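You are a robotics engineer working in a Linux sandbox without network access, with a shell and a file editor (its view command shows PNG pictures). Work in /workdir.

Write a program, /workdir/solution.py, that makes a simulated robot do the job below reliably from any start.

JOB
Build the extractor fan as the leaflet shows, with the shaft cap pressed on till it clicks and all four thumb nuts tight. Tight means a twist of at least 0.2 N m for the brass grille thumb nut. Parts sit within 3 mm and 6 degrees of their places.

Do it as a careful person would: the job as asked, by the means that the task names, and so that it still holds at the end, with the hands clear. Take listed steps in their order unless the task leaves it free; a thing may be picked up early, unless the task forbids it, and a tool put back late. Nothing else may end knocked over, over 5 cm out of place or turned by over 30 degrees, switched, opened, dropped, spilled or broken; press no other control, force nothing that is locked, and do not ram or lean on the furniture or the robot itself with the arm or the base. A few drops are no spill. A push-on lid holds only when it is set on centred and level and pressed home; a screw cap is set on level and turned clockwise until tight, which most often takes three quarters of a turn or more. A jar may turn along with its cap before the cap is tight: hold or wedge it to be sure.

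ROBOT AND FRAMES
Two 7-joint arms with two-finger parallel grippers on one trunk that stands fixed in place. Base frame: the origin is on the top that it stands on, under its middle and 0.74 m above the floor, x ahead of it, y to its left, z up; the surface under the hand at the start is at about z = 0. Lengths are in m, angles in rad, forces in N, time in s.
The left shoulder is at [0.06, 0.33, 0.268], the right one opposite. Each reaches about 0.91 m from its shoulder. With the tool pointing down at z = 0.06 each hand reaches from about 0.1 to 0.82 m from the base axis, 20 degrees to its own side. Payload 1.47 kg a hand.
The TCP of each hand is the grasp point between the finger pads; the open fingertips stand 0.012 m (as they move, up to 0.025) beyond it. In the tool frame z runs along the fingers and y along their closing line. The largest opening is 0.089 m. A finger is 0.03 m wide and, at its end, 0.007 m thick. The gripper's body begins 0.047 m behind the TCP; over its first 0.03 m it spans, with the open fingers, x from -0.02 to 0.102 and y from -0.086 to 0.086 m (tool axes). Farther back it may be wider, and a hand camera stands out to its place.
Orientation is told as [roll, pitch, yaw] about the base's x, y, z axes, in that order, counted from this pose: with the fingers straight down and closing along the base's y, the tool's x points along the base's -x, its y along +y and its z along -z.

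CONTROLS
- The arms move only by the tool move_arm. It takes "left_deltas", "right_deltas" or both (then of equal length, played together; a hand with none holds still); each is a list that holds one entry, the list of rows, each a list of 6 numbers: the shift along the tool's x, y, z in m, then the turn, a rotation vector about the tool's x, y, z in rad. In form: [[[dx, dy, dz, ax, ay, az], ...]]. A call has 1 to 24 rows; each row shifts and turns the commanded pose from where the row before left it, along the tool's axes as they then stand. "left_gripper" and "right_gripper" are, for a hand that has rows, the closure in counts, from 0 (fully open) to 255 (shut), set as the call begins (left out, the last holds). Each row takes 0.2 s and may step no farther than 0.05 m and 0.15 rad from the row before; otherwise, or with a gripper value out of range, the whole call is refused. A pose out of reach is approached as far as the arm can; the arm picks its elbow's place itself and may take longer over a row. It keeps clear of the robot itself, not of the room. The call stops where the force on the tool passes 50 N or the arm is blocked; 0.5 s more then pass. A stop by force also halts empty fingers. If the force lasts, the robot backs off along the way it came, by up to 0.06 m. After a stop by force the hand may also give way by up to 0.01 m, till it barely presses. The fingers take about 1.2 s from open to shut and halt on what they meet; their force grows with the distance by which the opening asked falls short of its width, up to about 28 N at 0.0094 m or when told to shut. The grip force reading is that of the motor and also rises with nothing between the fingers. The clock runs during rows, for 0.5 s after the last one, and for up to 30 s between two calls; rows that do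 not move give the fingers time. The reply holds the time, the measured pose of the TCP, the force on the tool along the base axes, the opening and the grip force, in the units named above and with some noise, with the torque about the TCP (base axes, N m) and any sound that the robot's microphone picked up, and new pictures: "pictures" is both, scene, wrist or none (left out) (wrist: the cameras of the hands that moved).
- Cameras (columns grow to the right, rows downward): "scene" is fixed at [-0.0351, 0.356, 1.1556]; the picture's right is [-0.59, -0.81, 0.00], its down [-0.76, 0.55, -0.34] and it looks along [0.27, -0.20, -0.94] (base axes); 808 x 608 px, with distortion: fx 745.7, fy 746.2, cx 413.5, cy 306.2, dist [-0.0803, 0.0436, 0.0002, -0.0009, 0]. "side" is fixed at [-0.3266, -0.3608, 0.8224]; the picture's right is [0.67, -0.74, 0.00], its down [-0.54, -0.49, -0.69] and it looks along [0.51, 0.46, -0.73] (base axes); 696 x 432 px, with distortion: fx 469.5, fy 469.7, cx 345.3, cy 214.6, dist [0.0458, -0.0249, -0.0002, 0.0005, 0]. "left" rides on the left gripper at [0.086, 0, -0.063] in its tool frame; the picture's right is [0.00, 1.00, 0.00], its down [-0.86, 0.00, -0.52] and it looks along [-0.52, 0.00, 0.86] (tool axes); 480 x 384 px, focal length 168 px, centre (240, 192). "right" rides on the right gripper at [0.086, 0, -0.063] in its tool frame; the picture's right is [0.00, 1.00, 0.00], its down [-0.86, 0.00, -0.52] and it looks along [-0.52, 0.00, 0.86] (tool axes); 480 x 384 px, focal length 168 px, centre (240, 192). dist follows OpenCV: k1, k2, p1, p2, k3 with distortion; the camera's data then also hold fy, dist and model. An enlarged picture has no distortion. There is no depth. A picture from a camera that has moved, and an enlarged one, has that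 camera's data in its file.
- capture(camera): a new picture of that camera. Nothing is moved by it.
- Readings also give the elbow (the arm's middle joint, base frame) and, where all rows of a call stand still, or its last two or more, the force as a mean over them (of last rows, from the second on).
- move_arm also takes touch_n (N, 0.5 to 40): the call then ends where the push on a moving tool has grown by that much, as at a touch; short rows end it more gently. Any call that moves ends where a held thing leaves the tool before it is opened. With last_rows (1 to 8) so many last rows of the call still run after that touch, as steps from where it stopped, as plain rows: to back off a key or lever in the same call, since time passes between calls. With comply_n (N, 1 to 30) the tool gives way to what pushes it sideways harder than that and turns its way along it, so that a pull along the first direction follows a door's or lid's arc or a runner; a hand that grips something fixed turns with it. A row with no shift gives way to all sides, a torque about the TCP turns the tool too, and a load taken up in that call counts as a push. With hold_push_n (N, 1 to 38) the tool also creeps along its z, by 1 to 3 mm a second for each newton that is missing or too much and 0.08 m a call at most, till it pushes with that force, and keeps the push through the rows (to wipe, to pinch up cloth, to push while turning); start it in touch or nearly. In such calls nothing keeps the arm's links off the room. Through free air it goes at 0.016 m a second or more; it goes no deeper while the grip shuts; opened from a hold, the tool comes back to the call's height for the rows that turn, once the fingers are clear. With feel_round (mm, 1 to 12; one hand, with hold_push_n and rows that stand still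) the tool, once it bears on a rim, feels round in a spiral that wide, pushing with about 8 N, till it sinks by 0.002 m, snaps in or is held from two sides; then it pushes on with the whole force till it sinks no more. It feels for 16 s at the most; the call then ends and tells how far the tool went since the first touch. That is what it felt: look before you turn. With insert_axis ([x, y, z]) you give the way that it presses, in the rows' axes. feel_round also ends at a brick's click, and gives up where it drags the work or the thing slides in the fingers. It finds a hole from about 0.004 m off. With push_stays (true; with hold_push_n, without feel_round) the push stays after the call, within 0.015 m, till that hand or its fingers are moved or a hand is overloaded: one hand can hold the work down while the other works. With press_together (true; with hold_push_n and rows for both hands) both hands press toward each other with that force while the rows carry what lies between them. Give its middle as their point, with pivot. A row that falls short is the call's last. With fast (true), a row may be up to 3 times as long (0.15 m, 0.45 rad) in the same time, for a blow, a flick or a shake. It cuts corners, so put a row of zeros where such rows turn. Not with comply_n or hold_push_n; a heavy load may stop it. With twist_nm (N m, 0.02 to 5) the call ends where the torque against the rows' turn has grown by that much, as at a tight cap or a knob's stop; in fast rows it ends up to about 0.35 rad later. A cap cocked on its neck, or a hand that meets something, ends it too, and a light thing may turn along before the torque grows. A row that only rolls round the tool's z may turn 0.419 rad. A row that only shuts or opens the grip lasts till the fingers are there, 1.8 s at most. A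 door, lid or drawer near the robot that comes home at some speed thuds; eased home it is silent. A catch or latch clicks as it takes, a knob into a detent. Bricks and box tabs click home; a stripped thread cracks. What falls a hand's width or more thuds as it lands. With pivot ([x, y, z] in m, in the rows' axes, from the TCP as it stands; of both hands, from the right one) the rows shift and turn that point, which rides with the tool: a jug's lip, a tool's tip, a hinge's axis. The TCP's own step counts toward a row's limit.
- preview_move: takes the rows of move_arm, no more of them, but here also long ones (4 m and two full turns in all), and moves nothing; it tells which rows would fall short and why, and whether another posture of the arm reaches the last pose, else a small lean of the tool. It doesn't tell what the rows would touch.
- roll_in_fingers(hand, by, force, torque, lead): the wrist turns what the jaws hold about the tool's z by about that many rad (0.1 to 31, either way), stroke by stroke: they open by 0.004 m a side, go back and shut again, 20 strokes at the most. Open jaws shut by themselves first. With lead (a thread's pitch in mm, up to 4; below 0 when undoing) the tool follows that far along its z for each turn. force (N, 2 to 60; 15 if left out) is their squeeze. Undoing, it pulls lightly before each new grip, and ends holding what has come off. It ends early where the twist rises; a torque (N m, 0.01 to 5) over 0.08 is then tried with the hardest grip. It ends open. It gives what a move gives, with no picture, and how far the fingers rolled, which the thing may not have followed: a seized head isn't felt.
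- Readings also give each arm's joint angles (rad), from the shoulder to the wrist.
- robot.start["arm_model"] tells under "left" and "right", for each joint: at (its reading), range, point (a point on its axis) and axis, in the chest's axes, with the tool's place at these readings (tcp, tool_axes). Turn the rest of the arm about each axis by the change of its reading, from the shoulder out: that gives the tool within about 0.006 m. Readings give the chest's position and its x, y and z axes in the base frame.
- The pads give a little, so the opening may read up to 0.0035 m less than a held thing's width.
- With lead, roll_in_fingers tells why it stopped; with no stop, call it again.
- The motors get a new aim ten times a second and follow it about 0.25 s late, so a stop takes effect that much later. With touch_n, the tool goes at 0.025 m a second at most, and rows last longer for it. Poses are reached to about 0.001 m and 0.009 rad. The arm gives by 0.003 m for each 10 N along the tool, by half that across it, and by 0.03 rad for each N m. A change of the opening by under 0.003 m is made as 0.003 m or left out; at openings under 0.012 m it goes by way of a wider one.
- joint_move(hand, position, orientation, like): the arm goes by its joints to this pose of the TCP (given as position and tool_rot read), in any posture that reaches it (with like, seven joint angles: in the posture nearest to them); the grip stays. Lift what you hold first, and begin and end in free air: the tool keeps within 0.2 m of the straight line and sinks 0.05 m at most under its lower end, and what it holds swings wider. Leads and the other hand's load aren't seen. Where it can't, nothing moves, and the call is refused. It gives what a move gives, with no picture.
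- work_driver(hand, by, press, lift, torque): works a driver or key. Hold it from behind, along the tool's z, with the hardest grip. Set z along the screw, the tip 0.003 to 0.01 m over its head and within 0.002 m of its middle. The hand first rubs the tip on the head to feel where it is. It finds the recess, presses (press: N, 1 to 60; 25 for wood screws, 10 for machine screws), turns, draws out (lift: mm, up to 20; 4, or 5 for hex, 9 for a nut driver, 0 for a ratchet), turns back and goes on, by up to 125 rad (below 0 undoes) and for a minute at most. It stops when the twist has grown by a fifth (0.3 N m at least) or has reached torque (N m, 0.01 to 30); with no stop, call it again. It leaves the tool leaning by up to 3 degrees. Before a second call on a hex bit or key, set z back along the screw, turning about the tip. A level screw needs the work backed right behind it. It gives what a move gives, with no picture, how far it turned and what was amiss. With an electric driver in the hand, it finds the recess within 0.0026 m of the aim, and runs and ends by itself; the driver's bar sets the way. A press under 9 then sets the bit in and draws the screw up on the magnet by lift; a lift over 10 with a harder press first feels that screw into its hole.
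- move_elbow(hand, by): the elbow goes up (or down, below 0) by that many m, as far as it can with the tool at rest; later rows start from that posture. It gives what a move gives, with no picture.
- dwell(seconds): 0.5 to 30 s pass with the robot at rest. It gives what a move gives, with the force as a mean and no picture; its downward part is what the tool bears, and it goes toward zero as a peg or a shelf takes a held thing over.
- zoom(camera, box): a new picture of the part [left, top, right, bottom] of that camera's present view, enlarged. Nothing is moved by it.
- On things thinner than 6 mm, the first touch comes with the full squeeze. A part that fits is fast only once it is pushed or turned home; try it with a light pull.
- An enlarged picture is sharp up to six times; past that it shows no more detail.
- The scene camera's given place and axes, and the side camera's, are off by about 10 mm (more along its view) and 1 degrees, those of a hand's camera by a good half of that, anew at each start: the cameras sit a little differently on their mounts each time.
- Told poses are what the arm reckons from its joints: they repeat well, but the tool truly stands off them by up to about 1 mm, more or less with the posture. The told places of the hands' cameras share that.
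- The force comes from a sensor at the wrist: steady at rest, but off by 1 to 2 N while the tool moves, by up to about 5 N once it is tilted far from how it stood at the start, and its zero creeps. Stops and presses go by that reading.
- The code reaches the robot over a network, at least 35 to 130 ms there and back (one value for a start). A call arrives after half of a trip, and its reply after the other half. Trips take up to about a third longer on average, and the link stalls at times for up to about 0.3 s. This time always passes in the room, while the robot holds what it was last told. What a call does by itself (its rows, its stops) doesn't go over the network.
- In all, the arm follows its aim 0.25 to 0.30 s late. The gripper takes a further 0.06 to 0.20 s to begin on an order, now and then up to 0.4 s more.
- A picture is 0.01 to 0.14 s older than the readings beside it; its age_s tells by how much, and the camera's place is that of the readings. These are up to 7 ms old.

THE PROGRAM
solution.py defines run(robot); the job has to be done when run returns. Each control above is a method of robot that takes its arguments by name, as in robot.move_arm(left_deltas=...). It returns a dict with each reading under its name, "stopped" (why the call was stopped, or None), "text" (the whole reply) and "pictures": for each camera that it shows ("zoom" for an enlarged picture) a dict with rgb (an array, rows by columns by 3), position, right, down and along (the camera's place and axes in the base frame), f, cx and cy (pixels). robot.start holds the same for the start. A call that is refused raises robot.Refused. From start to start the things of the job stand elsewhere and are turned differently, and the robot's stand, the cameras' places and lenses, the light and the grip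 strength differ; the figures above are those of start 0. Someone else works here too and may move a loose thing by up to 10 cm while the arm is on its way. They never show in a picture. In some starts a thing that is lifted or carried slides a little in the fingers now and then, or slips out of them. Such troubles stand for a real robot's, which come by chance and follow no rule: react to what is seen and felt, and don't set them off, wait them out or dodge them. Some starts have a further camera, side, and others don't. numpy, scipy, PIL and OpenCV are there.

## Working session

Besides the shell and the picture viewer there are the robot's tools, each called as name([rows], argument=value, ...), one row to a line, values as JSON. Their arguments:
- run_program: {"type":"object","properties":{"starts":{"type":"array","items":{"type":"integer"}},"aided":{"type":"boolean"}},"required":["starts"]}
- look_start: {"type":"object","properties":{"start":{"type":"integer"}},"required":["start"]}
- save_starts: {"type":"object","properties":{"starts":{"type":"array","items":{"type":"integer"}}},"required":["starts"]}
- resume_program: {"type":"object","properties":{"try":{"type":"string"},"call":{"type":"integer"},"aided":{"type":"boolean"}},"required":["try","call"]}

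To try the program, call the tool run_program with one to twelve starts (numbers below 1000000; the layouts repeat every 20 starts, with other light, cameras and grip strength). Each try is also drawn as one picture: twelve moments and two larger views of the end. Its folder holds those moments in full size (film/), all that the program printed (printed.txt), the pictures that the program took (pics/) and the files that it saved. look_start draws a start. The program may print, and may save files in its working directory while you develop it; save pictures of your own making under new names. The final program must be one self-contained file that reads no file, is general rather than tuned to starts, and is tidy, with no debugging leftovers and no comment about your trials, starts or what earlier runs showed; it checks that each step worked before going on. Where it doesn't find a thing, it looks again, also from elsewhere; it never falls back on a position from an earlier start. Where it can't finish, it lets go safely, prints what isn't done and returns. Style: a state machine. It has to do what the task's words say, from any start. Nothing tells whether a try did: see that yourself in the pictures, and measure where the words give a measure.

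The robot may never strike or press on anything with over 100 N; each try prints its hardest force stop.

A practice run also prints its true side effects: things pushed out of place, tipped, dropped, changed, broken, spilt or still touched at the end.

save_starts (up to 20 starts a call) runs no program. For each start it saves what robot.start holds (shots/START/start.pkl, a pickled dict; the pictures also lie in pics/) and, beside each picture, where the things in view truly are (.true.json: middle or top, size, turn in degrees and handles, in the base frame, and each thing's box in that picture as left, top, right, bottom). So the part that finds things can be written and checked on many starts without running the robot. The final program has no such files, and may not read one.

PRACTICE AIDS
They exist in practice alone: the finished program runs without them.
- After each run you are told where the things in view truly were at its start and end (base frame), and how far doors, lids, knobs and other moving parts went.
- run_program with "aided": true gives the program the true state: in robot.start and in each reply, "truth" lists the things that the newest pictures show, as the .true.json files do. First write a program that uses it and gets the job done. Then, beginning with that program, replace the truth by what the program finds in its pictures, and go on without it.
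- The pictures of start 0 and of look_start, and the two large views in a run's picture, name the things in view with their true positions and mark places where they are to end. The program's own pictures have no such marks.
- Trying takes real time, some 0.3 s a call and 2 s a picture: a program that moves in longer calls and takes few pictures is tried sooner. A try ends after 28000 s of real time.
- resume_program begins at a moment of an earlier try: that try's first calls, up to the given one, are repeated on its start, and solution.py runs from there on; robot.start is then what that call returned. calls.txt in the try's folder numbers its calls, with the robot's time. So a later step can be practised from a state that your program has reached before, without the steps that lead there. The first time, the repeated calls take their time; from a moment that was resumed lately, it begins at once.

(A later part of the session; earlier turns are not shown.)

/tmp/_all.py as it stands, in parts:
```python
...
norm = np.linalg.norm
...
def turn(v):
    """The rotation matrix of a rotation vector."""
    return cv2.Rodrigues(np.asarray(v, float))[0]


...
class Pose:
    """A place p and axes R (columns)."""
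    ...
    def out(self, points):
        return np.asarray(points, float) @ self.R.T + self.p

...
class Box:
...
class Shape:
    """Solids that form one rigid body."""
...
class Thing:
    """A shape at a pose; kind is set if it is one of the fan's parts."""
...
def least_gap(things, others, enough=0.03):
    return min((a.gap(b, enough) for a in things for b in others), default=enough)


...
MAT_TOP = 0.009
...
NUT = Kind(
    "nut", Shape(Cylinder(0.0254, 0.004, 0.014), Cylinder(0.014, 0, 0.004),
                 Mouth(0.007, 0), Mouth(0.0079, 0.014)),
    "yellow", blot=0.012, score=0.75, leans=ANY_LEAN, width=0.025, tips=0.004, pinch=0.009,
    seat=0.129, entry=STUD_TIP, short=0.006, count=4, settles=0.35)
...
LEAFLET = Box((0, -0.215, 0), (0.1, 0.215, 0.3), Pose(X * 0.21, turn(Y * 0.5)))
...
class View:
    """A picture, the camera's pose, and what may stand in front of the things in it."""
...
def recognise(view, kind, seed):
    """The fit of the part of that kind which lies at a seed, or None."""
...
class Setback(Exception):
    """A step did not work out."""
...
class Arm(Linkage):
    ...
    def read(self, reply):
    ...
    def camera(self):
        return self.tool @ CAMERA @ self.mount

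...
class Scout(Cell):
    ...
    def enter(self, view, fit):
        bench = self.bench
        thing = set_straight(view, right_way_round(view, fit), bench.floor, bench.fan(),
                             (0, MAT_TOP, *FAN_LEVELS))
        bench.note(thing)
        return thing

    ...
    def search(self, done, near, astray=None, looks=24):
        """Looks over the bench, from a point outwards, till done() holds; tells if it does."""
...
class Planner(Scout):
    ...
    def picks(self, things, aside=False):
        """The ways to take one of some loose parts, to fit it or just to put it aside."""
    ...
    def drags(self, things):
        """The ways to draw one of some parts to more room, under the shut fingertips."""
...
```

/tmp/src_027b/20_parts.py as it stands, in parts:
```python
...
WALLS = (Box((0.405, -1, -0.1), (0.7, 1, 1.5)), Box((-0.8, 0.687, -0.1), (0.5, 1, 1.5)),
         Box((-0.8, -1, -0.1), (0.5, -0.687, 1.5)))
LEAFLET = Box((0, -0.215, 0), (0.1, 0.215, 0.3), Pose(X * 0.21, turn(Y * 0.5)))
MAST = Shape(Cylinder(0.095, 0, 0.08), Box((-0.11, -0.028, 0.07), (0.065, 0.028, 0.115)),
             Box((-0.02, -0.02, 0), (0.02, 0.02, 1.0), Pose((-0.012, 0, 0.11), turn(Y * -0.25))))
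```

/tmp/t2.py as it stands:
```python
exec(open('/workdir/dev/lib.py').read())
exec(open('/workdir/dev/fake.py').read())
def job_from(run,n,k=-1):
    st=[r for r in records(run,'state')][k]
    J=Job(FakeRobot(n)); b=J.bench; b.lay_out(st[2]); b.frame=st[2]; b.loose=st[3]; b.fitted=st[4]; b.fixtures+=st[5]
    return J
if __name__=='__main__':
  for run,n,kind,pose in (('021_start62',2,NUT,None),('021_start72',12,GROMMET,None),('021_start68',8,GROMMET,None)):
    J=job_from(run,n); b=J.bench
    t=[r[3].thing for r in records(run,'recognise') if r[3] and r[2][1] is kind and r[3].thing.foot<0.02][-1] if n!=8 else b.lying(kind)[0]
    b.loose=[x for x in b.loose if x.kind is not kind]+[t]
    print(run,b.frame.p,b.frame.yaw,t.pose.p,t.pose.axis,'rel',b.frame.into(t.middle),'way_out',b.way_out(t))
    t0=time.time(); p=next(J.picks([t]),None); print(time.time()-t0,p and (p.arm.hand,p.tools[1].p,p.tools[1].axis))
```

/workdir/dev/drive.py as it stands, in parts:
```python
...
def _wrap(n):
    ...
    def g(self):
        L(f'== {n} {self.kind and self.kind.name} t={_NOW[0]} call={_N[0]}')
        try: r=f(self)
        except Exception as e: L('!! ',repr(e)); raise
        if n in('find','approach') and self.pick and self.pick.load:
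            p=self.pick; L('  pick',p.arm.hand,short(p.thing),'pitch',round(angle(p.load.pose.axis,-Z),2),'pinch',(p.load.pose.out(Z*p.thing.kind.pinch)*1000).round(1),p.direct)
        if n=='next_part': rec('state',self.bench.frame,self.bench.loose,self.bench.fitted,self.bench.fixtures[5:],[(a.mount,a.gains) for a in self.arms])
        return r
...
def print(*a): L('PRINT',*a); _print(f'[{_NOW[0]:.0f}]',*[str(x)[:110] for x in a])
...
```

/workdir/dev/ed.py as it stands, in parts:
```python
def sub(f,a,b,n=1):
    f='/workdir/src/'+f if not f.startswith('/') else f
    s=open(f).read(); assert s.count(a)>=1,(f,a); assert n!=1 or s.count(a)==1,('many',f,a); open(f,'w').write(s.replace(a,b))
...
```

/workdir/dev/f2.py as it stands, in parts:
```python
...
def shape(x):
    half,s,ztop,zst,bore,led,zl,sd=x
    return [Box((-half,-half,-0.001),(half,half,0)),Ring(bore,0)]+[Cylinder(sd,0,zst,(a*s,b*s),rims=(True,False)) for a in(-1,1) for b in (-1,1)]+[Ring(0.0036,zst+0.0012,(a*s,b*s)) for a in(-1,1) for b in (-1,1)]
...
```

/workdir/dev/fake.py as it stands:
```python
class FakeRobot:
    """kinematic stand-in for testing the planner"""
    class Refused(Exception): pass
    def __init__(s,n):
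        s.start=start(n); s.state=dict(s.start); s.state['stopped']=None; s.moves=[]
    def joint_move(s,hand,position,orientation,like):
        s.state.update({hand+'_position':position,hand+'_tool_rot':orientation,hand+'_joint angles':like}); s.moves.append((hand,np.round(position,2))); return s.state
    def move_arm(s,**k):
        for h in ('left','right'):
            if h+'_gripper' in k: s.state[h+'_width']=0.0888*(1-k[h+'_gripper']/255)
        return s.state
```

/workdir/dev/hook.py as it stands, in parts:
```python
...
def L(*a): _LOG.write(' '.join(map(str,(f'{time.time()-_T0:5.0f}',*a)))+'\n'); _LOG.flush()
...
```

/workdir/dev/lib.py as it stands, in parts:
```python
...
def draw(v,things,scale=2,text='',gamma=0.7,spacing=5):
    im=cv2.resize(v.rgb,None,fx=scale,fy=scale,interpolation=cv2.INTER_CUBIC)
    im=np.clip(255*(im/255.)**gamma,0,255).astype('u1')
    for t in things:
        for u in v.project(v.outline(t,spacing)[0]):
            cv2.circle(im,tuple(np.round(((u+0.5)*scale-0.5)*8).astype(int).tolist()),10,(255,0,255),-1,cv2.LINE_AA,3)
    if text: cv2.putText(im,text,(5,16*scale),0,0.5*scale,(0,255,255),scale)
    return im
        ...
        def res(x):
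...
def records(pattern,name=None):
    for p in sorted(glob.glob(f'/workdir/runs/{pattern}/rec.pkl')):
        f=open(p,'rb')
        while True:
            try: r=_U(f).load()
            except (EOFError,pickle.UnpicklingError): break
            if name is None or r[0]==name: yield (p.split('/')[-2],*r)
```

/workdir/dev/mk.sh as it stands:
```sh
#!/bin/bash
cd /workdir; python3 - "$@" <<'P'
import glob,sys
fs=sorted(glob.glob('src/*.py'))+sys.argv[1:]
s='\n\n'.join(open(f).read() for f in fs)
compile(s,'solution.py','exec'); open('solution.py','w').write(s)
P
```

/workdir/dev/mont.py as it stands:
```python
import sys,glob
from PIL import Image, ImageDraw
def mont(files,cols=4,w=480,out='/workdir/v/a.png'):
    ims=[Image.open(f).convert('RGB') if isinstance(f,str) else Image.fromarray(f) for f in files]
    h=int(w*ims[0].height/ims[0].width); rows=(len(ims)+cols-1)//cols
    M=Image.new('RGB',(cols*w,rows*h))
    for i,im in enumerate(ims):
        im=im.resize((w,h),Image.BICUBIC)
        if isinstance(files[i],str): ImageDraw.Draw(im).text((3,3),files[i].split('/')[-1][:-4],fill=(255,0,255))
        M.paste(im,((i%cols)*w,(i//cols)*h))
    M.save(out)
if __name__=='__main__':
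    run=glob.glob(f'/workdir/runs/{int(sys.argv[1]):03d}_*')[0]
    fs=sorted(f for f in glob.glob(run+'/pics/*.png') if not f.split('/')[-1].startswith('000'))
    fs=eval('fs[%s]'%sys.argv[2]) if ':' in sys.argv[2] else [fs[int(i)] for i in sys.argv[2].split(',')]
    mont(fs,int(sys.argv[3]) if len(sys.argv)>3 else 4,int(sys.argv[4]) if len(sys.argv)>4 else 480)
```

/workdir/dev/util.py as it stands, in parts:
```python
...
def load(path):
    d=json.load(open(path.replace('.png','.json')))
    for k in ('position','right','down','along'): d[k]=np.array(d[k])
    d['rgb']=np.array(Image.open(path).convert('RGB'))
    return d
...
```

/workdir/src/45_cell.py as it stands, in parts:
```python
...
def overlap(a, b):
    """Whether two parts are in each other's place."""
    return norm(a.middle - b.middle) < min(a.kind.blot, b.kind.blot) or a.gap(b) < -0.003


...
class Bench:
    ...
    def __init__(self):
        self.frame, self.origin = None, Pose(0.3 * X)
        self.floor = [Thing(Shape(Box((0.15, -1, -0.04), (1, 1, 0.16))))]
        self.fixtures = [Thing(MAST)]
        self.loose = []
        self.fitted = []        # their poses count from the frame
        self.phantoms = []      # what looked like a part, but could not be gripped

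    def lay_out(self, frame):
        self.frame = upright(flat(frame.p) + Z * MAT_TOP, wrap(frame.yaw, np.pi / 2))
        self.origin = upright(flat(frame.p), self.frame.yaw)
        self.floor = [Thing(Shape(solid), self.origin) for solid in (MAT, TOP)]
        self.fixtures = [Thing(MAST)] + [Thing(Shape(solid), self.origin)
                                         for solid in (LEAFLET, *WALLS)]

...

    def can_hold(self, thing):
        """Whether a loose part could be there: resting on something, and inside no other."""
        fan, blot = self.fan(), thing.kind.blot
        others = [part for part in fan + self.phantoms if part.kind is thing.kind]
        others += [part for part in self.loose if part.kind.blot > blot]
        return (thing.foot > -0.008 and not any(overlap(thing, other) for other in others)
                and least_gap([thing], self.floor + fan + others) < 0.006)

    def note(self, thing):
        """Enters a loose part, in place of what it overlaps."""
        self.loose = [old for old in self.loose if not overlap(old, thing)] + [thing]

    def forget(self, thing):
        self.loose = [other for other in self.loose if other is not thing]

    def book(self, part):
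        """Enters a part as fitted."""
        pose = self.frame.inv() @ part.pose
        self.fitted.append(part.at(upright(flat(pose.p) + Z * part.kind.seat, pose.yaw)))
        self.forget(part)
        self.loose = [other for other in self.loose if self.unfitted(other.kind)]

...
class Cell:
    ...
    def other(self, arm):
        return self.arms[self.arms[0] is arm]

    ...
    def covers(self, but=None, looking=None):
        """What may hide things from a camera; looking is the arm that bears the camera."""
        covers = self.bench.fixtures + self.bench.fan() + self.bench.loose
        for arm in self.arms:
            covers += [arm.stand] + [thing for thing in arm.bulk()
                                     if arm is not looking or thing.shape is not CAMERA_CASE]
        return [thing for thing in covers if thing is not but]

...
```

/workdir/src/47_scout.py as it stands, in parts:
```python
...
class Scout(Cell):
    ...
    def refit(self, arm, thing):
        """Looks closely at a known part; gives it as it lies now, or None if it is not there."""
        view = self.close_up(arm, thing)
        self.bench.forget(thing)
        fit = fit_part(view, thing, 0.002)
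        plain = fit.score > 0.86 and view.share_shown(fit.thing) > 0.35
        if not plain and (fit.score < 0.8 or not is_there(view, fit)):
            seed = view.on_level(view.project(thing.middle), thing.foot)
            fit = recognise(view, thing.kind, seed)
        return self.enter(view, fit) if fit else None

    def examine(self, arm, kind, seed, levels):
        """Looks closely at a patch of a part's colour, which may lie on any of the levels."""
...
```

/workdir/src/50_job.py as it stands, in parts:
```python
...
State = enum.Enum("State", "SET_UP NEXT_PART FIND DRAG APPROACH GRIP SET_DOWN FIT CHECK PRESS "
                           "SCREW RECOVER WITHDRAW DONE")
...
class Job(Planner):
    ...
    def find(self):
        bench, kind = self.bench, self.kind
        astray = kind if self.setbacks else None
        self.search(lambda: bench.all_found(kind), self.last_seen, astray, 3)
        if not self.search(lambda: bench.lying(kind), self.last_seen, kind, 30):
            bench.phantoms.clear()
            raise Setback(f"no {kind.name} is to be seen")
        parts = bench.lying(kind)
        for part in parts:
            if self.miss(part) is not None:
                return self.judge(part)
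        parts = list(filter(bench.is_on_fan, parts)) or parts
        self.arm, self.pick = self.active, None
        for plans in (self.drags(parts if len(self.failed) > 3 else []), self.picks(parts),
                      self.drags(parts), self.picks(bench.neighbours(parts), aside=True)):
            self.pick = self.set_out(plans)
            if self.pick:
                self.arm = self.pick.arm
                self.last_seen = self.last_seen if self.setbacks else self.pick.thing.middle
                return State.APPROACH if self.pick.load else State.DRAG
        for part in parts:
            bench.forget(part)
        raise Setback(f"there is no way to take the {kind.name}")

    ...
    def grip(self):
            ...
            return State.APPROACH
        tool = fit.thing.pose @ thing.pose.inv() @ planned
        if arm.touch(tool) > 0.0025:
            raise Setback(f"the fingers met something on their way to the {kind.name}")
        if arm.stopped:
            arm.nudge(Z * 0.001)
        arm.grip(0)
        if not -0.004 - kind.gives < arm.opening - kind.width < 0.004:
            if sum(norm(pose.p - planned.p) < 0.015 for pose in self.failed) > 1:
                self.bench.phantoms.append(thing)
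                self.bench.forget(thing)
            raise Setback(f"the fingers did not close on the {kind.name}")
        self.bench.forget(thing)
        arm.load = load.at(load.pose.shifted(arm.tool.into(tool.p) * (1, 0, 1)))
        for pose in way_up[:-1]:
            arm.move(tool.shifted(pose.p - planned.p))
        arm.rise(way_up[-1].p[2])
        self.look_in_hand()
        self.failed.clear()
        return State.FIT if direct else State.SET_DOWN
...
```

```bash
cd /workdir && python3 - <<'E'
import re,glob,collections
tot=collections.Counter()
for f in sorted(glob.glob('runs/02[1-8]_start*/log.txt')):
    pick=None; state=None; out=[]
    for l in open(f):
        m=re.search(r'  pick (\w+) (\w+)\[.* pitch ([\d.]+) pinch \[([^\]]*)\] (\w+)',l)
        if m: pick=(m.group(2),float(m.group(3)),[float(x) for x in m.group(4).split()],m.group(5))
        m=re.search(r'== (\w+) (\w+)',l)
        if m:
            state=m.group(1)
            if state=='grip' and pick: tot[(pick[3],pick[2][2]>23.5 and pick[0] in('nut','cap','grommet','sleeve'))]+=1
        if 'held thing left the tool' in l and '#' in l and state in('grip','fit','set_down'):
            p=re.search(r'#\d+ ([\d.]+) (\w+) \w \[([^\]]*)\]',l)
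            out.append(f"{state}:{pick[0]} p{pick[1]} x{pick[2][0]:.0f} z{pick[2][2]:.0f} t{float(p.group(1)):.0f} h{float(p.group(3).split(',')[2]):.2f}")
    if out: print(f[5:-8],' | '.join(out)[:230])
print(tot)
E
```

```text
021_start60 fit:motor p0.0 x-0 z13 t396 h0.25 | grip:motor p0.0 x-0 z13 t422 h0.22
021_start62 grip:grille p0.0 x0 z18 t783 h0.21 | fit:nut p0.0 x0 z20 t1085 h0.22
021_start65 fit:cap p0.0 x0 z22 t689 h0.25
021_start77 grip:sleeve p1.5 x-0 z24 t3209 h0.04
022_start80 set_down:grommet p1.5 x-11 z22 t503 h0.25
022_start81 grip:motor p0.0 x0 z13 t739 h0.21 | grip:nut p0.0 x0 z20 t1188 h0.21
024_start1003 grip:motor p0.0 x0 z13 t407 h0.22 | grip:nut p0.0 x0 z20 t993 h0.18
024_start1004 grip:motor p0.0 x0 z13 t347 h0.21
024_start1007 fit:grille p0.0 x0 z18 t677 h0.20
024_start1013 fit:impeller p0.0 x0 z20 t434 h0.24 | fit:sleeve p0.15 x0 z14 t783 h0.32 | grip:sleeve p0.0 x-0 z14 t1146 h0.25 | set_down:nut p0.0 x0 z20 t2174 h0.17 | grip:nut p0.0 x-0 z20 t2328 h0.21 | fit:nut p0.0 x-0 z20 t2330 h0.18 | fit:nu
026_start1013 grip:grille p0.0 x0 z18 t1129 h0.18
027_start2001 fit:sleeve p0.0 x0 z14 t595 h0.25
027_start2008 set_down:grommet p1.35 x-11 z24 t446 h0.38
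027_start2016 grip:motor p0.0 x-0 z13 t437 h0.23
028_start3015 fit:sleeve p0.0 x0 z14 t634 h0.26 | grip:nut p0.15 x-0 z20 t1067 h0.20
028_start3019 grip:nut p0.3 x-6 z20 t1120 h0.19 | set_down:nut p1.2 x-6 z24 t1202 h0.18
Counter({('True', False): 1043, ('False', False): 91, ('False', True): 23, ('True', True): 21})
```

```bash
cd /workdir && grep "recognise nut\|== drag\|== approach\|PRINT" runs/028_start3019/log.txt | awk '$1>2941' | cut -c1-130 | head -50
```

```text
 2948   recognise nut [0.4072 0.0554 0.022 ] nut[0.4238 0.0909 0.0388] t1.59 y1.19 s0.76 no truth
 2951   recognise nut [0.4529 0.168  0.138 ] nut[0.4632 0.1706 0.1463] t1.16 y0.16 s0.76 no truth
 2976 PRINT FIND: there is no way to take the nut
 2996   recognise nut [0.4075 0.0649 0.022 ] nut[0.4248 0.0932 0.0412] t1.58 y1.19 s0.77 no truth
 2999   recognise nut [0.4533 0.1739 0.138 ] nut[0.4672 0.1804 0.1555] t1.16 y0.16 s0.79 no truth
 3024 PRINT FIND: there is no way to take the nut
 3045   recognise nut [0.4075 0.0574 0.022 ] nut[0.4237 0.0906 0.0389] t1.58 y1.19 s0.77 no truth
 3072 PRINT FIND: there is no way to take the nut
 3091   recognise nut [0.6726 0.2765 0.0045] nut[0.6629 0.2752 0.0192] t0.36 y-0.05 s0.78 no truth
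 3095   recognise nut [0.3541 0.1751 0.074 ] nut[0.3682 0.1987 0.0929] t0.94 y-0.00 s0.76 no truth
 3100   recognise nut [0.4166 0.083  0.045 ] nut[0.4278 0.0748 0.0628] t1.16 y0.16 s0.76 no truth
 3109   recognise nut [0.3307 0.1409 0.022 ] nut[0.3438 0.1566 0.0378] t1.39 y-0.00 s0.75 no truth
 3110   recognise nut [0.3342 0.1458 0.045 ] nut[0.3428 0.1379 0.069 ] t1.78 y-0.00 s0.82 no truth
 3111   recognise nut [0.3387 0.1521 0.074 ] nut[0.3443 0.1586 0.0819] t1.32 y-0.00 s0.85 no truth
 3112   recognise nut [0.3441 0.1596 0.109 ] nut[0.3506 0.1714 0.1319] t1.30 y-0.00 s0.78 no truth
 3113   recognise nut [0.3486 0.1658 0.138 ] nut[0.3511 0.1783 0.159 ] t1.30 y0.00 s0.81 no truth
 3158 == approach nut t=1342.8 call=893
 3159   recognise nut [0.3343 0.1259 0.0261] None 
 3168   recognise nut [0.3614 0.2106 0.109 ] nut[0.3707 0.242  0.1328] t0.85 y-0.00 s0.81 no truth
 3169   recognise nut [0.3731 0.2349 0.138 ] nut[0.3772 0.2541 0.1466] t0.85 y-0.00 s0.80 no truth
 3174   recognise nut [0.4125 0.0939 0.045 ] nut[0.4067 0.1188 0.0668] t1.58 y-3.07 s0.87 no truth
 3175   recognise nut [0.4164 0.1246 0.074 ] nut[0.4253 0.1243 0.0703] t1.56 y0.09 s0.78 no truth
 3177   recognise nut [0.4251 0.1924 0.138 ] nut[0.4352 0.1989 0.1452] t1.47 y-0.00 s0.82 no truth
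 3189   recognise nut [0.3616 0.2091 0.109 ] nut[0.3718 0.2431 0.1347] t0.85 y-0.00 s0.80 no truth
 3190   recognise nut [0.3731 0.2334 0.138 ] nut[0.376  0.2546 0.1478] t0.85 y-0.00 s0.79 no truth
 3194   recognise nut [0.4103 0.0739 0.022 ] nut[0.4055 0.089  0.0345] t1.68 y3.14 s0.78 no truth
 3195   recognise nut [0.4132 0.0978 0.045 ] nut[0.4069 0.1203 0.0647] t1.57 y-0.51 s0.84 no truth
 3196   recognise nut [0.4169 0.1279 0.074 ] nut[0.4258 0.1273 0.0737] t1.56 y0.02 s0.76 no truth
 3198   recognise nut [0.4252 0.1943 0.138 ] nut[0.4355 0.2008 0.1473] t1.46 y-0.00 s0.80 no truth
 3219 PRINT FIND: there is no way to take the nut
 3242   recognise nut [0.3584 0.2096 0.109 ] nut[0.3708 0.2427 0.1335] t0.85 y-0.00 s0.81 no truth
 3243   recognise nut [0.3705 0.2341 0.138 ] nut[0.3703 0.2445 0.1356] t0.85 y0.00 s0.82 no truth
 3247   recognise nut [0.4091 0.0774 0.022 ] nut[0.4057 0.0922 0.0369] t1.68 y3.14 s0.78 no truth
 3250   recognise nut [0.4249 0.1974 0.138 ] nut[0.4354 0.2012 0.1471] t1.47 y-0.00 s0.81 no truth
 3272 PRINT FIND: there is no way to take the nut
 3294   recognise nut [0.3543 0.2109 0.109 ] nut[0.3683 0.2423 0.1331] t0.85 y0.00 s0.83 no truth
 3295   recognise nut [0.367  0.2352 0.138 ] nut[0.3772 0.2585 0.1516] t0.85 y0.00 s0.78 no truth
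 3300   recognise nut [0.4122 0.1012 0.045 ] nut[0.4062 0.1154 0.0636] t1.58 y-3.07 s0.78 no truth
 3301   recognise nut [0.4162 0.1312 0.074 ] nut[0.4077 0.1284 0.0729] t1.58 y3.07 s0.81 no truth
 3302   recognise nut [0.4249 0.1974 0.138 ] nut[0.4354 0.2014 0.1476] t1.46 y-0.00 s0.83 no truth
 3314   recognise nut [0.339  0.1805 0.074 ] nut[0.3433 0.1986 0.0835] t0.85 y-0.00 s0.75 no truth
 3315   recognise nut [0.3543 0.21   0.109 ] nut[0.3688 0.2426 0.1333] t0.85 y0.00 s0.79 no truth
 3316   recognise nut [0.3669 0.2345 0.138 ] nut[0.3759 0.2568 0.1495] t0.85 y0.00 s0.79 no truth
 3320   recognise nut [0.4122 0.0965 0.045 ] nut[0.4064 0.1194 0.0598] t1.58 y1.47 s0.77 no truth
 3321   recognise nut [0.4162 0.127  0.074 ] nut[0.4258 0.1272 0.0734] t1.56 y-0.02 s0.80 no truth
 3323   recognise nut [0.4249 0.1943 0.138 ] nut[0.4356 0.202  0.1479] t1.46 y-0.00 s0.81 no truth
 3373 == approach nut t=1484.0 call=929
 3375   recognise nut [0.3984 0.1204 0.0469] None 
 3377   recognise nut [0.3985 0.1203 0.0469] None 
 3382   recognise nut [0.4165 0.0677 0.045 ] nut[0.4259 0.066  0.0563] t1.12 y0.14 s0.80 no truth
```

```bash
cd /workdir && cat > /tmp/t12.py <<'E'
exec(open('dev/lib.py').read())
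ims=[]
for r in records('028_start3019','recognise'):
    v,k,seed=r[2]
    if k is NUT and seed[0]>0.6:
        print(seed,v.camera.p,r[3] and (r[3].thing.pose.p,r[3].thing.pose.tilt,r[3].score))
        if norm(seed[:2]-(0.668,0.27))<0.03: ims.append(cv2.resize(draw(v,[r[3].thing] if r[3] else [],1),(480,384)))
print(len(ims))
ims=ims[:4]
cv2.imwrite('v/a.png',np.hstack(ims)[:,:,::-1])
E
OMP_NUM_THREADS=1 python3 /tmp/t12.py | cut -c1-150 | head -30; ls runs/028_start3019/pics | wc -l
```

```text
[0.6724 0.2765 0.0045] [0.5286 0.3545 0.3304] None
[0.6726 0.2765 0.0045] [0.5286 0.3545 0.3303] None
[0.6726 0.2765 0.0045] [0.5286 0.3545 0.3303] None
[0.6726 0.2765 0.0045] [0.5286 0.3545 0.3303] (array([0.6629, 0.2752, 0.0192]), 0.36285546295971594, np.float64(0.784734081434083))
[0.675  0.2751 0.0045] [0.451  0.3971 0.331 ] None
[0.674  0.2758 0.0045] [0.4507 0.3962 0.331 ] None
[0.6747 0.2753 0.0045] [0.4507 0.3973 0.3309] None
[0.6747 0.2753 0.0045] [0.4507 0.3973 0.3309] None
[0.6727 0.2759 0.0045] [0.4507 0.3979 0.3306] None
9
874
```

View /workdir/v/a.png

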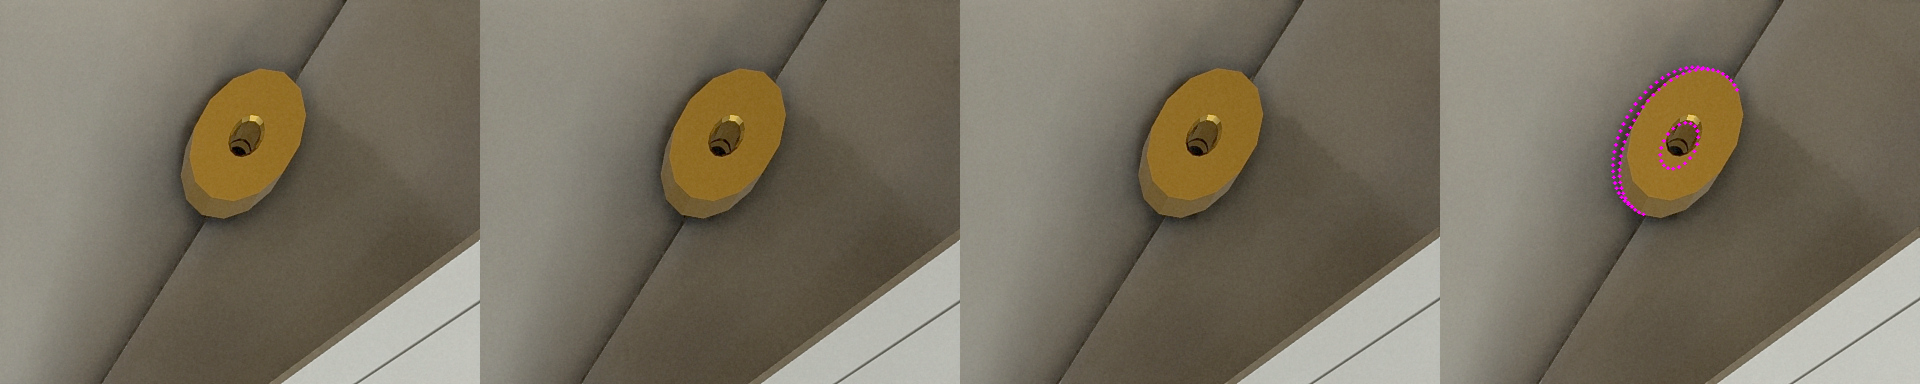

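```bash
cd /workdir && cat > /tmp/t13.py <<'E'
exec(open('dev/lib.py').read())
import glob,json
c=[]
for f in sorted(glob.glob('runs/028_start3019/pics/*.json')):
    j=json.load(open(f))
    p=j.get('position')
    if p and p[0]>0.42 and j['f']<200: c.append((f,np.round(p,2),np.round(j['along'],2)))
print(len(c))
for x in c: print(*x)
E
OMP_NUM_THREADS=1 python3 /tmp/t13.py | cut -c20-150 | head -40
```

```text
pics/1003_zoom.json [0.55 0.07 0.22] [-0.69 -0.   -0.72]
pics/1010_zoom.json [0.54 0.05 0.22] [-0.64 -0.   -0.77]
pics/1018_zoom.json [0.45 0.07 0.26] [-0.01 -0.   -1.  ]
pics/1025_zoom.json [ 0.57 -0.01  0.19] [-0.76  0.36 -0.54]
pics/1030_zoom.json [0.54 0.31 0.32] [-0.52  0.   -0.86]
pics/1039_zoom.json [0.49 0.   0.29] [-0.22  0.13 -0.97]
pics/1042_zoom.json [0.54 0.31 0.32] [-0.52  0.   -0.86]
pics/1048_zoom.json [0.49 0.   0.29] [-0.22  0.13 -0.97]
pics/1057_zoom.json [0.48 0.23 0.29] [-0.13 -0.22 -0.97]
pics/1066_zoom.json [0.48 0.65 0.32] [ 0.44 -0.26 -0.86]
pics/1070_zoom.json [ 0.49 -0.1   0.29] [-0.22  0.13 -0.97]
pics/1148_zoom.json [0.43 0.12 0.32] [-0.44  0.26 -0.86]
pics/1156_zoom.json [0.43 0.53 0.32] [ 0.45 -0.26 -0.86]
pics/117_zoom.json [ 0.42 -0.03  0.32] [ 0.    0.52 -0.85]
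pics/146_zoom.json [0.46 0.31 0.2 ] [-0.02 -0.52 -0.86]
pics/183_zoom.json [0.48 0.08 0.2 ] [ 0.   -0.52 -0.86]
pics/233_zoom.json [0.42 0.22 0.2 ] [-0.5   0.13 -0.86]
pics/370_zoom.json [0.5  0.34 0.21] [-0.43  0.29 -0.86]
pics/374_zoom.json [0.5  0.34 0.14] [-0.43  0.29 -0.86]
pics/379_zoom.json [0.5  0.34 0.29] [-0.43  0.28 -0.86]
pics/400_zoom.json [ 0.55 -0.09  0.21] [-0.52 -0.   -0.86]
pics/658_zoom.json [ 0.42 -0.2   0.2 ] [ 0.05 -0.51 -0.86]
pics/662_zoom.json [ 0.43 -0.2   0.13] [ 0.04 -0.52 -0.86]
pics/666_zoom.json [ 0.43 -0.2   0.28] [ 0.04 -0.52 -0.85]
pics/930_zoom.json [0.53 0.35 0.32] [-0.45 -0.26 -0.86]
pics/935_zoom.json [0.53 0.35 0.32] [-0.45 -0.26 -0.86]
pics/941_zoom.json [0.53 0.35 0.32] [-0.45 -0.26 -0.86]
pics/946_zoom.json [0.53 0.35 0.32] [-0.45 -0.26 -0.86]
pics/960_zoom.json [0.45 0.39 0.32] [ 0.   -0.52 -0.86]
pics/965_zoom.json [0.46 0.62 0.32] [ 0.   -0.52 -0.86]
pics/967_zoom.json [0.45 0.39 0.32] [ 0.   -0.51 -0.86]
pics/973_zoom.json [0.45 0.39 0.32] [ 0.   -0.52 -0.86]
pics/980_zoom.json [0.45 0.39 0.32] [ 0.   -0.52 -0.86]
pics/985_zoom.json [0.46 0.62 0.32] [ 0.   -0.52 -0.86]
pics/987_zoom.json [0.45 0.39 0.32] [ 0.   -0.52 -0.86]
pics/994_zoom.json [0.57 0.1  0.19] [-0.79  0.11 -0.6 ]
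pics/998_zoom.json [0.54 0.31 0.32] [-0.52  0.   -0.86]
```

```bash
cd /workdir && cat > /tmp/t14.py <<'E'
exec(open('dev/lib.py').read())
exec(open('/tmp/t2.py').read().split("if __name__")[0])
import json
J=job_from('028_start3019',19); b=J.bench
st=[r for r in records('028_start3019','state')][-1]
ims=[]
for n in (965,1066,1156,985):
    j=json.load(open(f'runs/028_start3019/pics/{n}_zoom.json')); j['rgb']=cv2.imread(f'runs/028_start3019/pics/{n}_zoom.png')[:,:,::-1]
    v=View(j,st[6][0][0])
    ims.append(cv2.resize(draw(v,[Thing(Shape(LEAFLET),b.origin)],1),(800,640)))
cv2.imwrite('v/a.png',np.vstack([np.hstack(ims[:2]),np.hstack(ims[2:])])[:,:,::-1])
print(b.origin.p,b.origin.yaw)
E
OMP_NUM_THREADS=1 python3 /tmp/t14.py
```

```text
[0.3293 0.0602 0.    ] -0.0007557514232974238
```

View /workdir/v/a.png

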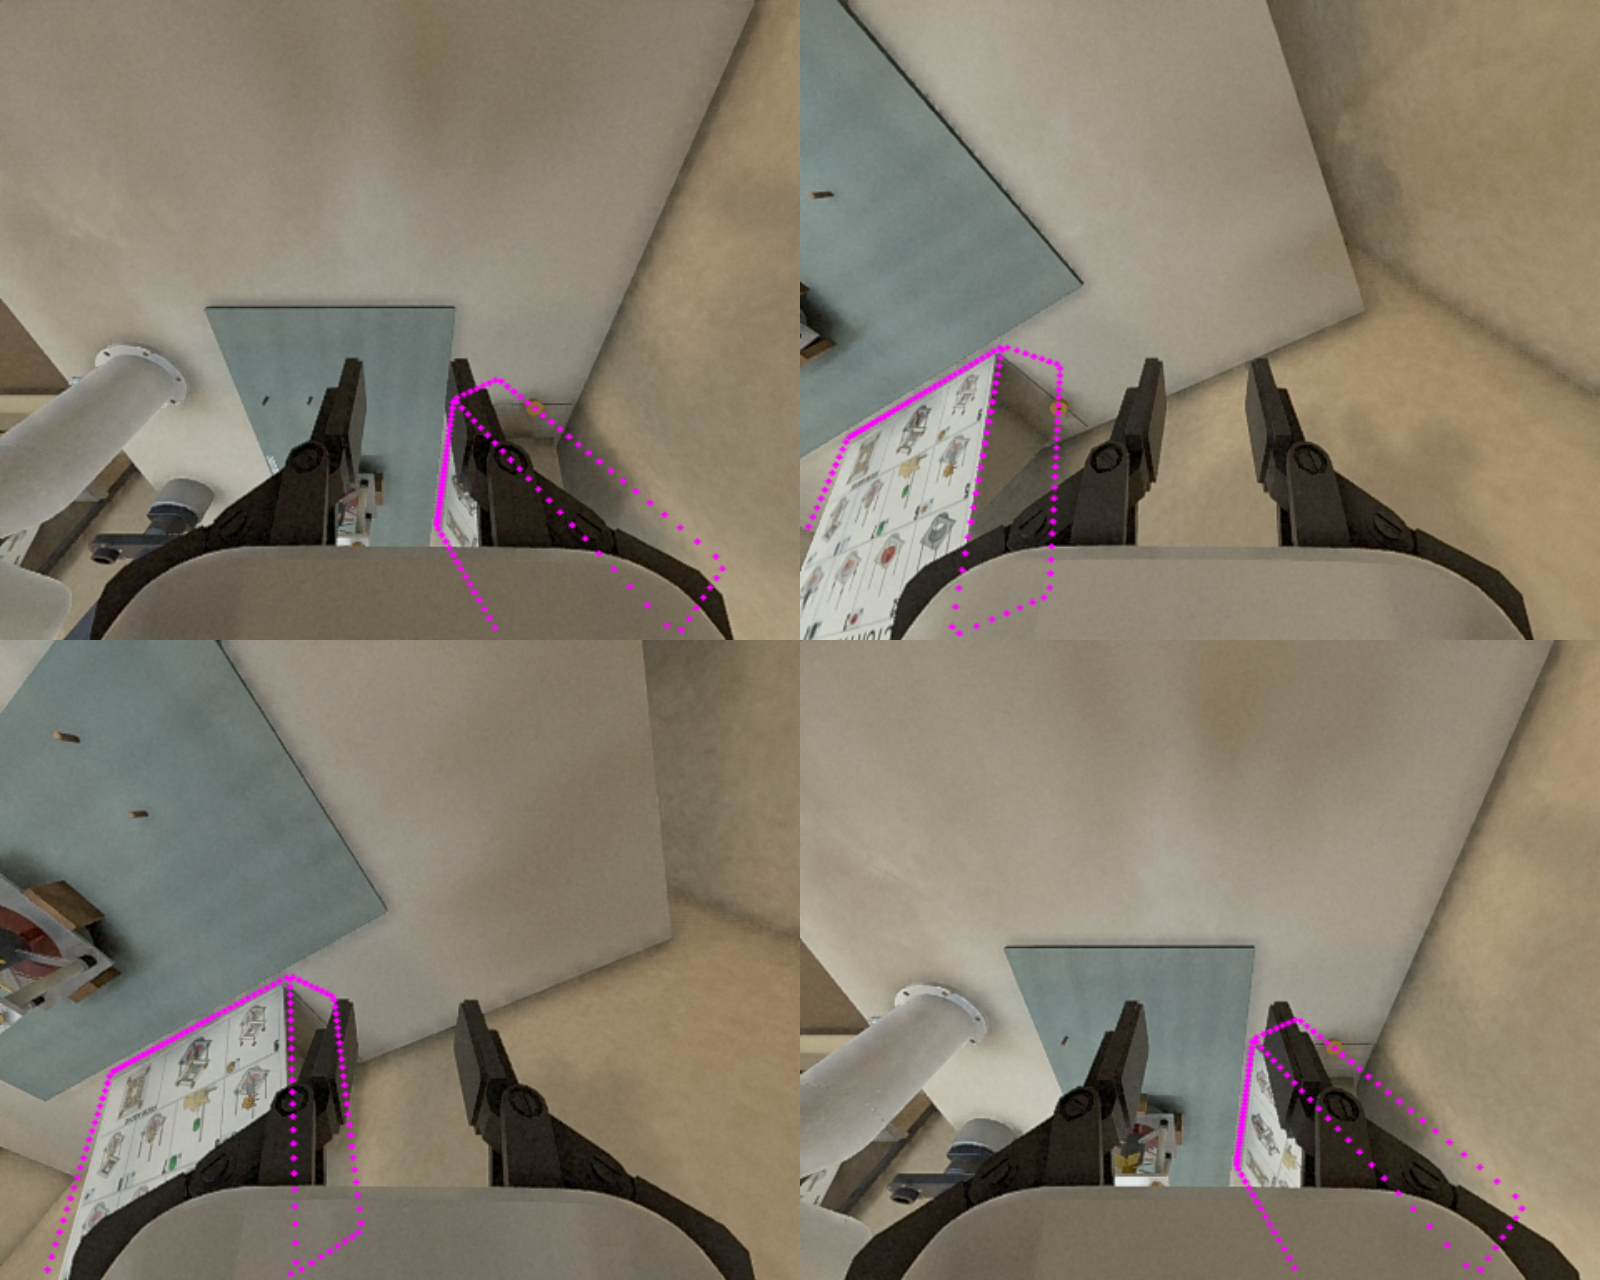

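```bash
cd /workdir && cp -r src /tmp/src_028 && python3 - <<'E'
exec(open('dev/ed.py').read())
sub('20_parts.py','''LEAFLET = Box((0, -0.215, 0), (0.1, 0.215, 0.3), Pose(X * 0.21, turn(Y * 0.5)))
''','''LEAFLET = [Box((0, -half, 0), (depth, half, 0.3), Pose(X * 0.21, turn(Y * 0.5)))
           for half, depth in ((0.215, 0.016), (0.14, 0.17))]       # the board and its prop
''')
sub('45_cell.py','for solid in (LEAFLET, *WALLS)]','for solid in (*LEAFLET, *WALLS)]')
E
sed -i 's/self.bench.fixtures\[5:\]/self.bench.fixtures[6:]/' dev/hook.py
cat > /tmp/t15.py <<'E'
exec(open('dev/lib.py').read())
exec(open('/tmp/t2.py').read().split("if __name__")[0])
J=job_from('028_start3019',19); b=J.bench
last=None
for r in records('028_start3019','recognise'):
    v,k,seed=r[2]
    if k is NUT and norm(seed[:2]-(0.668,0.27))<0.03:
        v.covers=[c for c in v.covers if not (c.shape.solids and isinstance(c.shape.solids[0],Box) and abs(c.shape.solids[0].ends[1][0]-0.1)<1e-6)]+b.fixtures[1:3]
        f=recognise(v,k,seed)
        print(v.camera.p.round(2),f and (f.thing.middle.round(4),round(f.thing.pose.tilt,2),round(f.score,2),b.can_hold(f.thing)))
        if f and b.can_hold(f.thing): last=J.enter(v,f)
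print(last.middle,last.pose.axis)
b.loose=[last]
t0=time.time(); p=next(J.picks([last]),None); print(time.time()-t0,p and (p.arm.hand,p.tools[1].p,p.tools[1].axis,p.direct))
t0=time.time(); p=next(J.drags([last]),None); print(time.time()-t0,p and (p.arm.hand,p.tools[1].p,p.tools[2].p,p.tools[1].axis))
E
OMP_NUM_THREADS=1 python3 /tmp/t15.py
```

```text
[0.53 0.35 0.33] (array([0.6673, 0.2693, 0.0088]), 0.3, np.float64(0.96), np.True_)
[0.53 0.35 0.33] (array([0.6673, 0.2693, 0.0087]), 0.31, np.float64(0.96), np.True_)
[0.53 0.35 0.33] (array([0.6673, 0.2693, 0.0088]), 0.31, np.float64(0.96), np.True_)
[0.53 0.35 0.33] (array([0.6674, 0.2692, 0.0087]), 0.31, np.float64(0.96), np.True_)
[0.45 0.4  0.33] (array([0.6672, 0.2694, 0.0095]), 0.32, np.float64(0.94), np.True_)
[0.45 0.4  0.33] (array([0.6673, 0.2694, 0.0095]), 0.31, np.float64(0.96), np.True_)
[0.45 0.4  0.33] (array([0.6672, 0.2695, 0.0095]), 0.31, np.float64(0.94), np.True_)
[0.45 0.4  0.33] (array([0.6671, 0.2695, 0.0096]), 0.31, np.float64(0.95), np.True_)
[0.45 0.4  0.33] (array([0.6671, 0.2692, 0.0098]), 0.32, np.float64(0.94), np.True_)
[0.6671 0.2692 0.0098] [0.0028 0.3118 0.9501]
14.846596717834473 None
2.6985280513763428 ('left', array([0.6628, 0.2872, 0.0403]), array([0.6275, 0.3226, 0.0403]), array([-0.    , -0.2955, -0.9553]))
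```

```bash
cd /workdir && python3 - <<'E'
import re,glob,collections
n=0
for f in sorted(glob.glob('runs/02[2-8]_start*/log.txt')):
    state=None; out=[]; L=open(f).read().split('\n')
    for i,l in enumerate(L):
        m=re.search(r'== (\w+) (\w+)',l)
        if m: state=m.group(1)
        m=re.search(r'refit \w+ (\w+)\[([^\]]*)\] t([\d.]+).*-> None',l)
        if ' refit ' in l and state in('approach','drag'): n+=1
        if m and state in('approach','drag'):
            p=[float(x) for x in m.group(2).split()]
            again=0
            for k in L[i+1:]:
                q=re.search(r'fit grip '+m.group(1)+r'\[([^\]]*)\]',k)
                if q and sum((a-float(b))**2 for a,b in zip(p,q.group(1).split()))**.5<0.012: again=1;break
            out.append(f"{m.group(1)[:3]}{p[2]:.2f}{'REAL' if again else ''}")
    if out: print(f[5:-8],' '.join(out)[:200])
print(n)
E
grep -c "no way to take" runs/02[1-8]_start*/log.txt | grep -v ":0"
```

```text
022_start80 sle0.01REAL sle0.01REAL sle0.01REAL sle0.01REAL sle0.01REAL nut0.01 nut0.01
022_start84 cap0.02 cap0.01
022_start85 nut0.01 nut0.01
022_start89 gro0.01 gro0.01 sle0.01REAL
022_start96 gro0.01 gro0.01
024_start1003 gro0.01 gro0.01 nut0.02 nut0.02
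024_start1013 sle0.14
024_start1014 gro0.01 gro0.01
024_start1018 gro0.01 gro0.01
026_start1013 sle0.05
027_start2005 nut0.01 nut0.01
027_start2006 gro0.04 gro0.04 gro0.03 gro0.03 gro0.02 gro0.02 gro0.02 gro0.03 gro0.02 gro0.02 gro0.04 gro0.04 gro0.02 gro0.05
027_start2009 gro0.01REAL gro0.01 gro0.01
028_start3003 gro0.02 gro0.00 gro0.00
028_start3007 cap0.01 cap0.01
028_start3015 fla0.01
028_start3019 nut0.04 nut0.06 nut0.06 nut0.07 nut0.07 nut0.05 nut0.05 nut0.04 nut0.06 nut0.06
1122
runs/021_start62/log.txt:16
runs/021_start68/log.txt:2
runs/021_start71/log.txt:2
runs/021_start72/log.txt:16
runs/027_start2006/log.txt:8
runs/028_start3019/log.txt:18
```

```bash
cd /workdir && python3 - <<'E'
exec(open('dev/ed.py').read())
sub('45_cell.py','''        self.phantoms = []      # what looked like a part, but could not be gripped
''','''        self.doubted = []       # what looked like a part, but could not be taken
''')
s=open('src/45_cell.py').read()
i=s.index('    def can_hold('); j=s.index('    def note(')
s=s[:i]+'''    def can_hold(self, thing):
        """Whether a loose part could be there: resting on something, and inside no other."""
        def clashes(others):
            return sum(overlap(thing, other) for other in others)

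        fan, kind = self.fan(), thing.kind
        larger = [part for part in self.loose if part.kind.blot > kind.blot]
        return (thing.foot > -0.008 and least_gap([thing], self.floor + fan + larger) < 0.006
                and not clashes(larger + [part for part in fan if part.kind is kind])
                and clashes(part for part in self.doubted if part.kind is kind) < 2)

'''+s[j:]
open('src/45_cell.py','w').write(s)
sub('45_cell.py','''    def book(self, part):''','''    def doubt(self, thing):
        """Forgets a part; after the second time, its like is no longer believed in that place."""
        self.doubted.append(thing)
        self.forget(thing)

    def book(self, part):''')
sub('47_scout.py','''            fit = recognise(view, thing.kind, seed)
        return self.enter''','''            fit = recognise(view, thing.kind, seed)
        if not fit and thing.foot > MAT_TOP + 0.004:
            self.bench.doubt(thing)
        return self.enter''')
sub('50_job.py','''        for arm in self.arms:
            arm.refusals.clear()
''','''        for memory in (self.bench.doubted, *(arm.refusals for arm in self.arms)):
            memory.clear()
''')
sub('50_job.py','astray = kind if self.setbacks else None','astray = kind if self.setbacks or bench.doubted else None')
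sub('50_job.py','bench.phantoms.clear()','bench.doubted.clear()')
sub('50_job.py','''        for part in parts:
            bench.forget(part)
        raise Setback(f"there is no way to take the {kind.name}")
''','''        print(f"FIND: there is no way to take the {kind.name}")
        for part in parts:
            bench.doubt(part)
        return State.FIND
''')
sub('50_job.py','''            if sum(norm(pose.p - planned.p) < 0.015 for pose in self.failed) > 1:
                self.bench.phantoms.append(thing)
                self.bench.forget(thing)
''','''            self.bench.doubt(thing)
''')
E
grep -n "phantom" src/*.py dev/*.py; awk 'length>100' src/*.py; grep -n "def find" -A28 src/50_job.py; cat dev/mkres.py; grep -n "== next_part" runs/028_start3019/log.txt | tail -2
```

```text
72:    def find(self):
73-        bench, kind = self.bench, self.kind
74-        astray = kind if self.setbacks or bench.doubted else None
75-        self.search(lambda: bench.all_found(kind), self.last_seen, astray, 3)
76-        if not self.search(lambda: bench.lying(kind), self.last_seen, kind, 30):
77-            bench.doubted.clear()
78-            raise Setback(f"no {kind.name} is to be seen")
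79-        parts = bench.lying(kind)
80-        for part in parts:
81-            if self.miss(part) is not None:
82-                return self.judge(part)
83-        parts = list(filter(bench.is_on_fan, parts)) or parts
84-        self.arm, self.pick = self.active, None
85-        for plans in (self.drags(parts if len(self.failed) > 3 else []), self.picks(parts),
86-                      self.drags(parts), self.picks(bench.neighbours(parts), aside=True)):
87-            self.pick = self.set_out(plans)
88-            if self.pick:
89-                self.arm = self.pick.arm
90-                self.last_seen = self.last_seen if self.setbacks else self.pick.thing.middle
91-                return State.APPROACH if self.pick.load else State.DRAG
92-        print(f"FIND: there is no way to take the {kind.name}")
93-        for part in parts:
94-            bench.doubt(part)
95-        return State.FIND
96-
97-    def drag(self):
98-        arm, (_, start, end, _), _, _, thing, _, _ = self.pick
99-        seen = self.refit(arm, thing)
100-        self.failed.append(start)
# mkres.py RUN:CALL ... -> /tmp/res.py (restores the state at the next_part that begins at CALL)
import re,base64,zlib,io,sys
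exec(open('/workdir/dev/lib.py').read())
def P(p): return f'Pose({p.p.round(5).tolist()},{p.R.round(6).tolist()})'
def T(t): return f'{t.kind.name.upper()}.at({P(t.pose)})' if t.kind else f'Thing(PEG,{P(t.pose)})'
out='_STATES={\n'
for a in sys.argv[1:]:
    run,call=a.split(':')
    L=[m for l in open(f'/workdir/runs/{run}/log.txt') for m in [re.search(r'== next_part \w+ t=(\S+) call=(\d+)',l)] if m]
    k=[m.group(2) for m in L].index(call); t=float(L[k].group(1))
    _,_,frame,loose,fitted,fix,cams=list(records(run,'state'))[k]
    st=start(int(run.split('start')[1])%20)
    model=json.loads(json.dumps(st['arm_model'],default=lambda x:x.tolist()))
    out+=f' {t}:({P(frame)},[{",".join(map(T,loose))}],[{",".join(map(T,fitted))}],[{",".join(map(T,fix))}],[{",".join(f"({P(m)},vec(*{g.round(4).tolist()}))" for m,g in cams)}],{model}),\n'
out+='''}
_su=Job.set_up; _ini=Job.__init__
def _state(r): return next((v for t,v in _STATES.items() if abs(r.start['time']-t)<1),None)
def _init(self,robot):
    if _state(robot): robot.start.setdefault('arm_model',_state(robot)[5])
    _ini(self,robot)
def _set_up(self):
    s=_state(self.robot)
    if not s: return _su(self)
    b=self.bench; b.lay_out(s[0]); b.frame=s[0]; b.loose=s[1]; b.fitted=s[2]; b.fixtures+=s[3]; self.last_seen=b.frame.p
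    for a,(m,g) in zip(self.arms,s[4]): a.mount,a.gains=m,g
    self.active=min(self.arms,key=lambda a:norm(a.tool.p-b.frame.p))
    return State.NEXT_PART
Job.set_up=_set_up; Job.__init__=_init
'''
open('/tmp/res.py','w').write(out)
1099: 2388 == next_part nut t=977.9 call=755
1206: 2809 == next_part nut t=1101.1 call=810
```

```bash
cd /workdir && grep -n "^ *867\b\|^867" runs/028_start3019/calls.txt | head -3; sed -n '865,869p' runs/028_start3019/calls.txt | cut -c1-140; python3 dev/mkres.py 028_start3019:810 && python3 - <<'E'
import re
s=open('/tmp/res.py').read()
s=s.replace(' 1101.1:(',' 1204.9:(').replace('b.loose=s[1]','b.loose=[]').replace('self.last_seen=b.frame.p','self.last_seen=self.arms[0].tool.p')
open('/tmp/res.py','w').write(s)
print(s[:120], s.count('PEG'))
E
dev/mk.sh dev/hook.py dev/drive.py /tmp/res.py && python3 -c "import solution"; rm -f log.txt rec.pkl
```

```text
867:867 1204.9 s move_arm
865 1202.0 s zoom
866 1203.8 s move_arm
867 1204.9 s move_arm
868 1206.3 s joint_move
869 1206.4 s zoom
_STATES={
 1204.9:(Pose([0.32932, 0.06016, 0.00909],[[1.0, 0.000756, 0.0], [-0.000756, 1.0, 0.0], [0.0, 0.0, 1.0]]),[NUT 4
```

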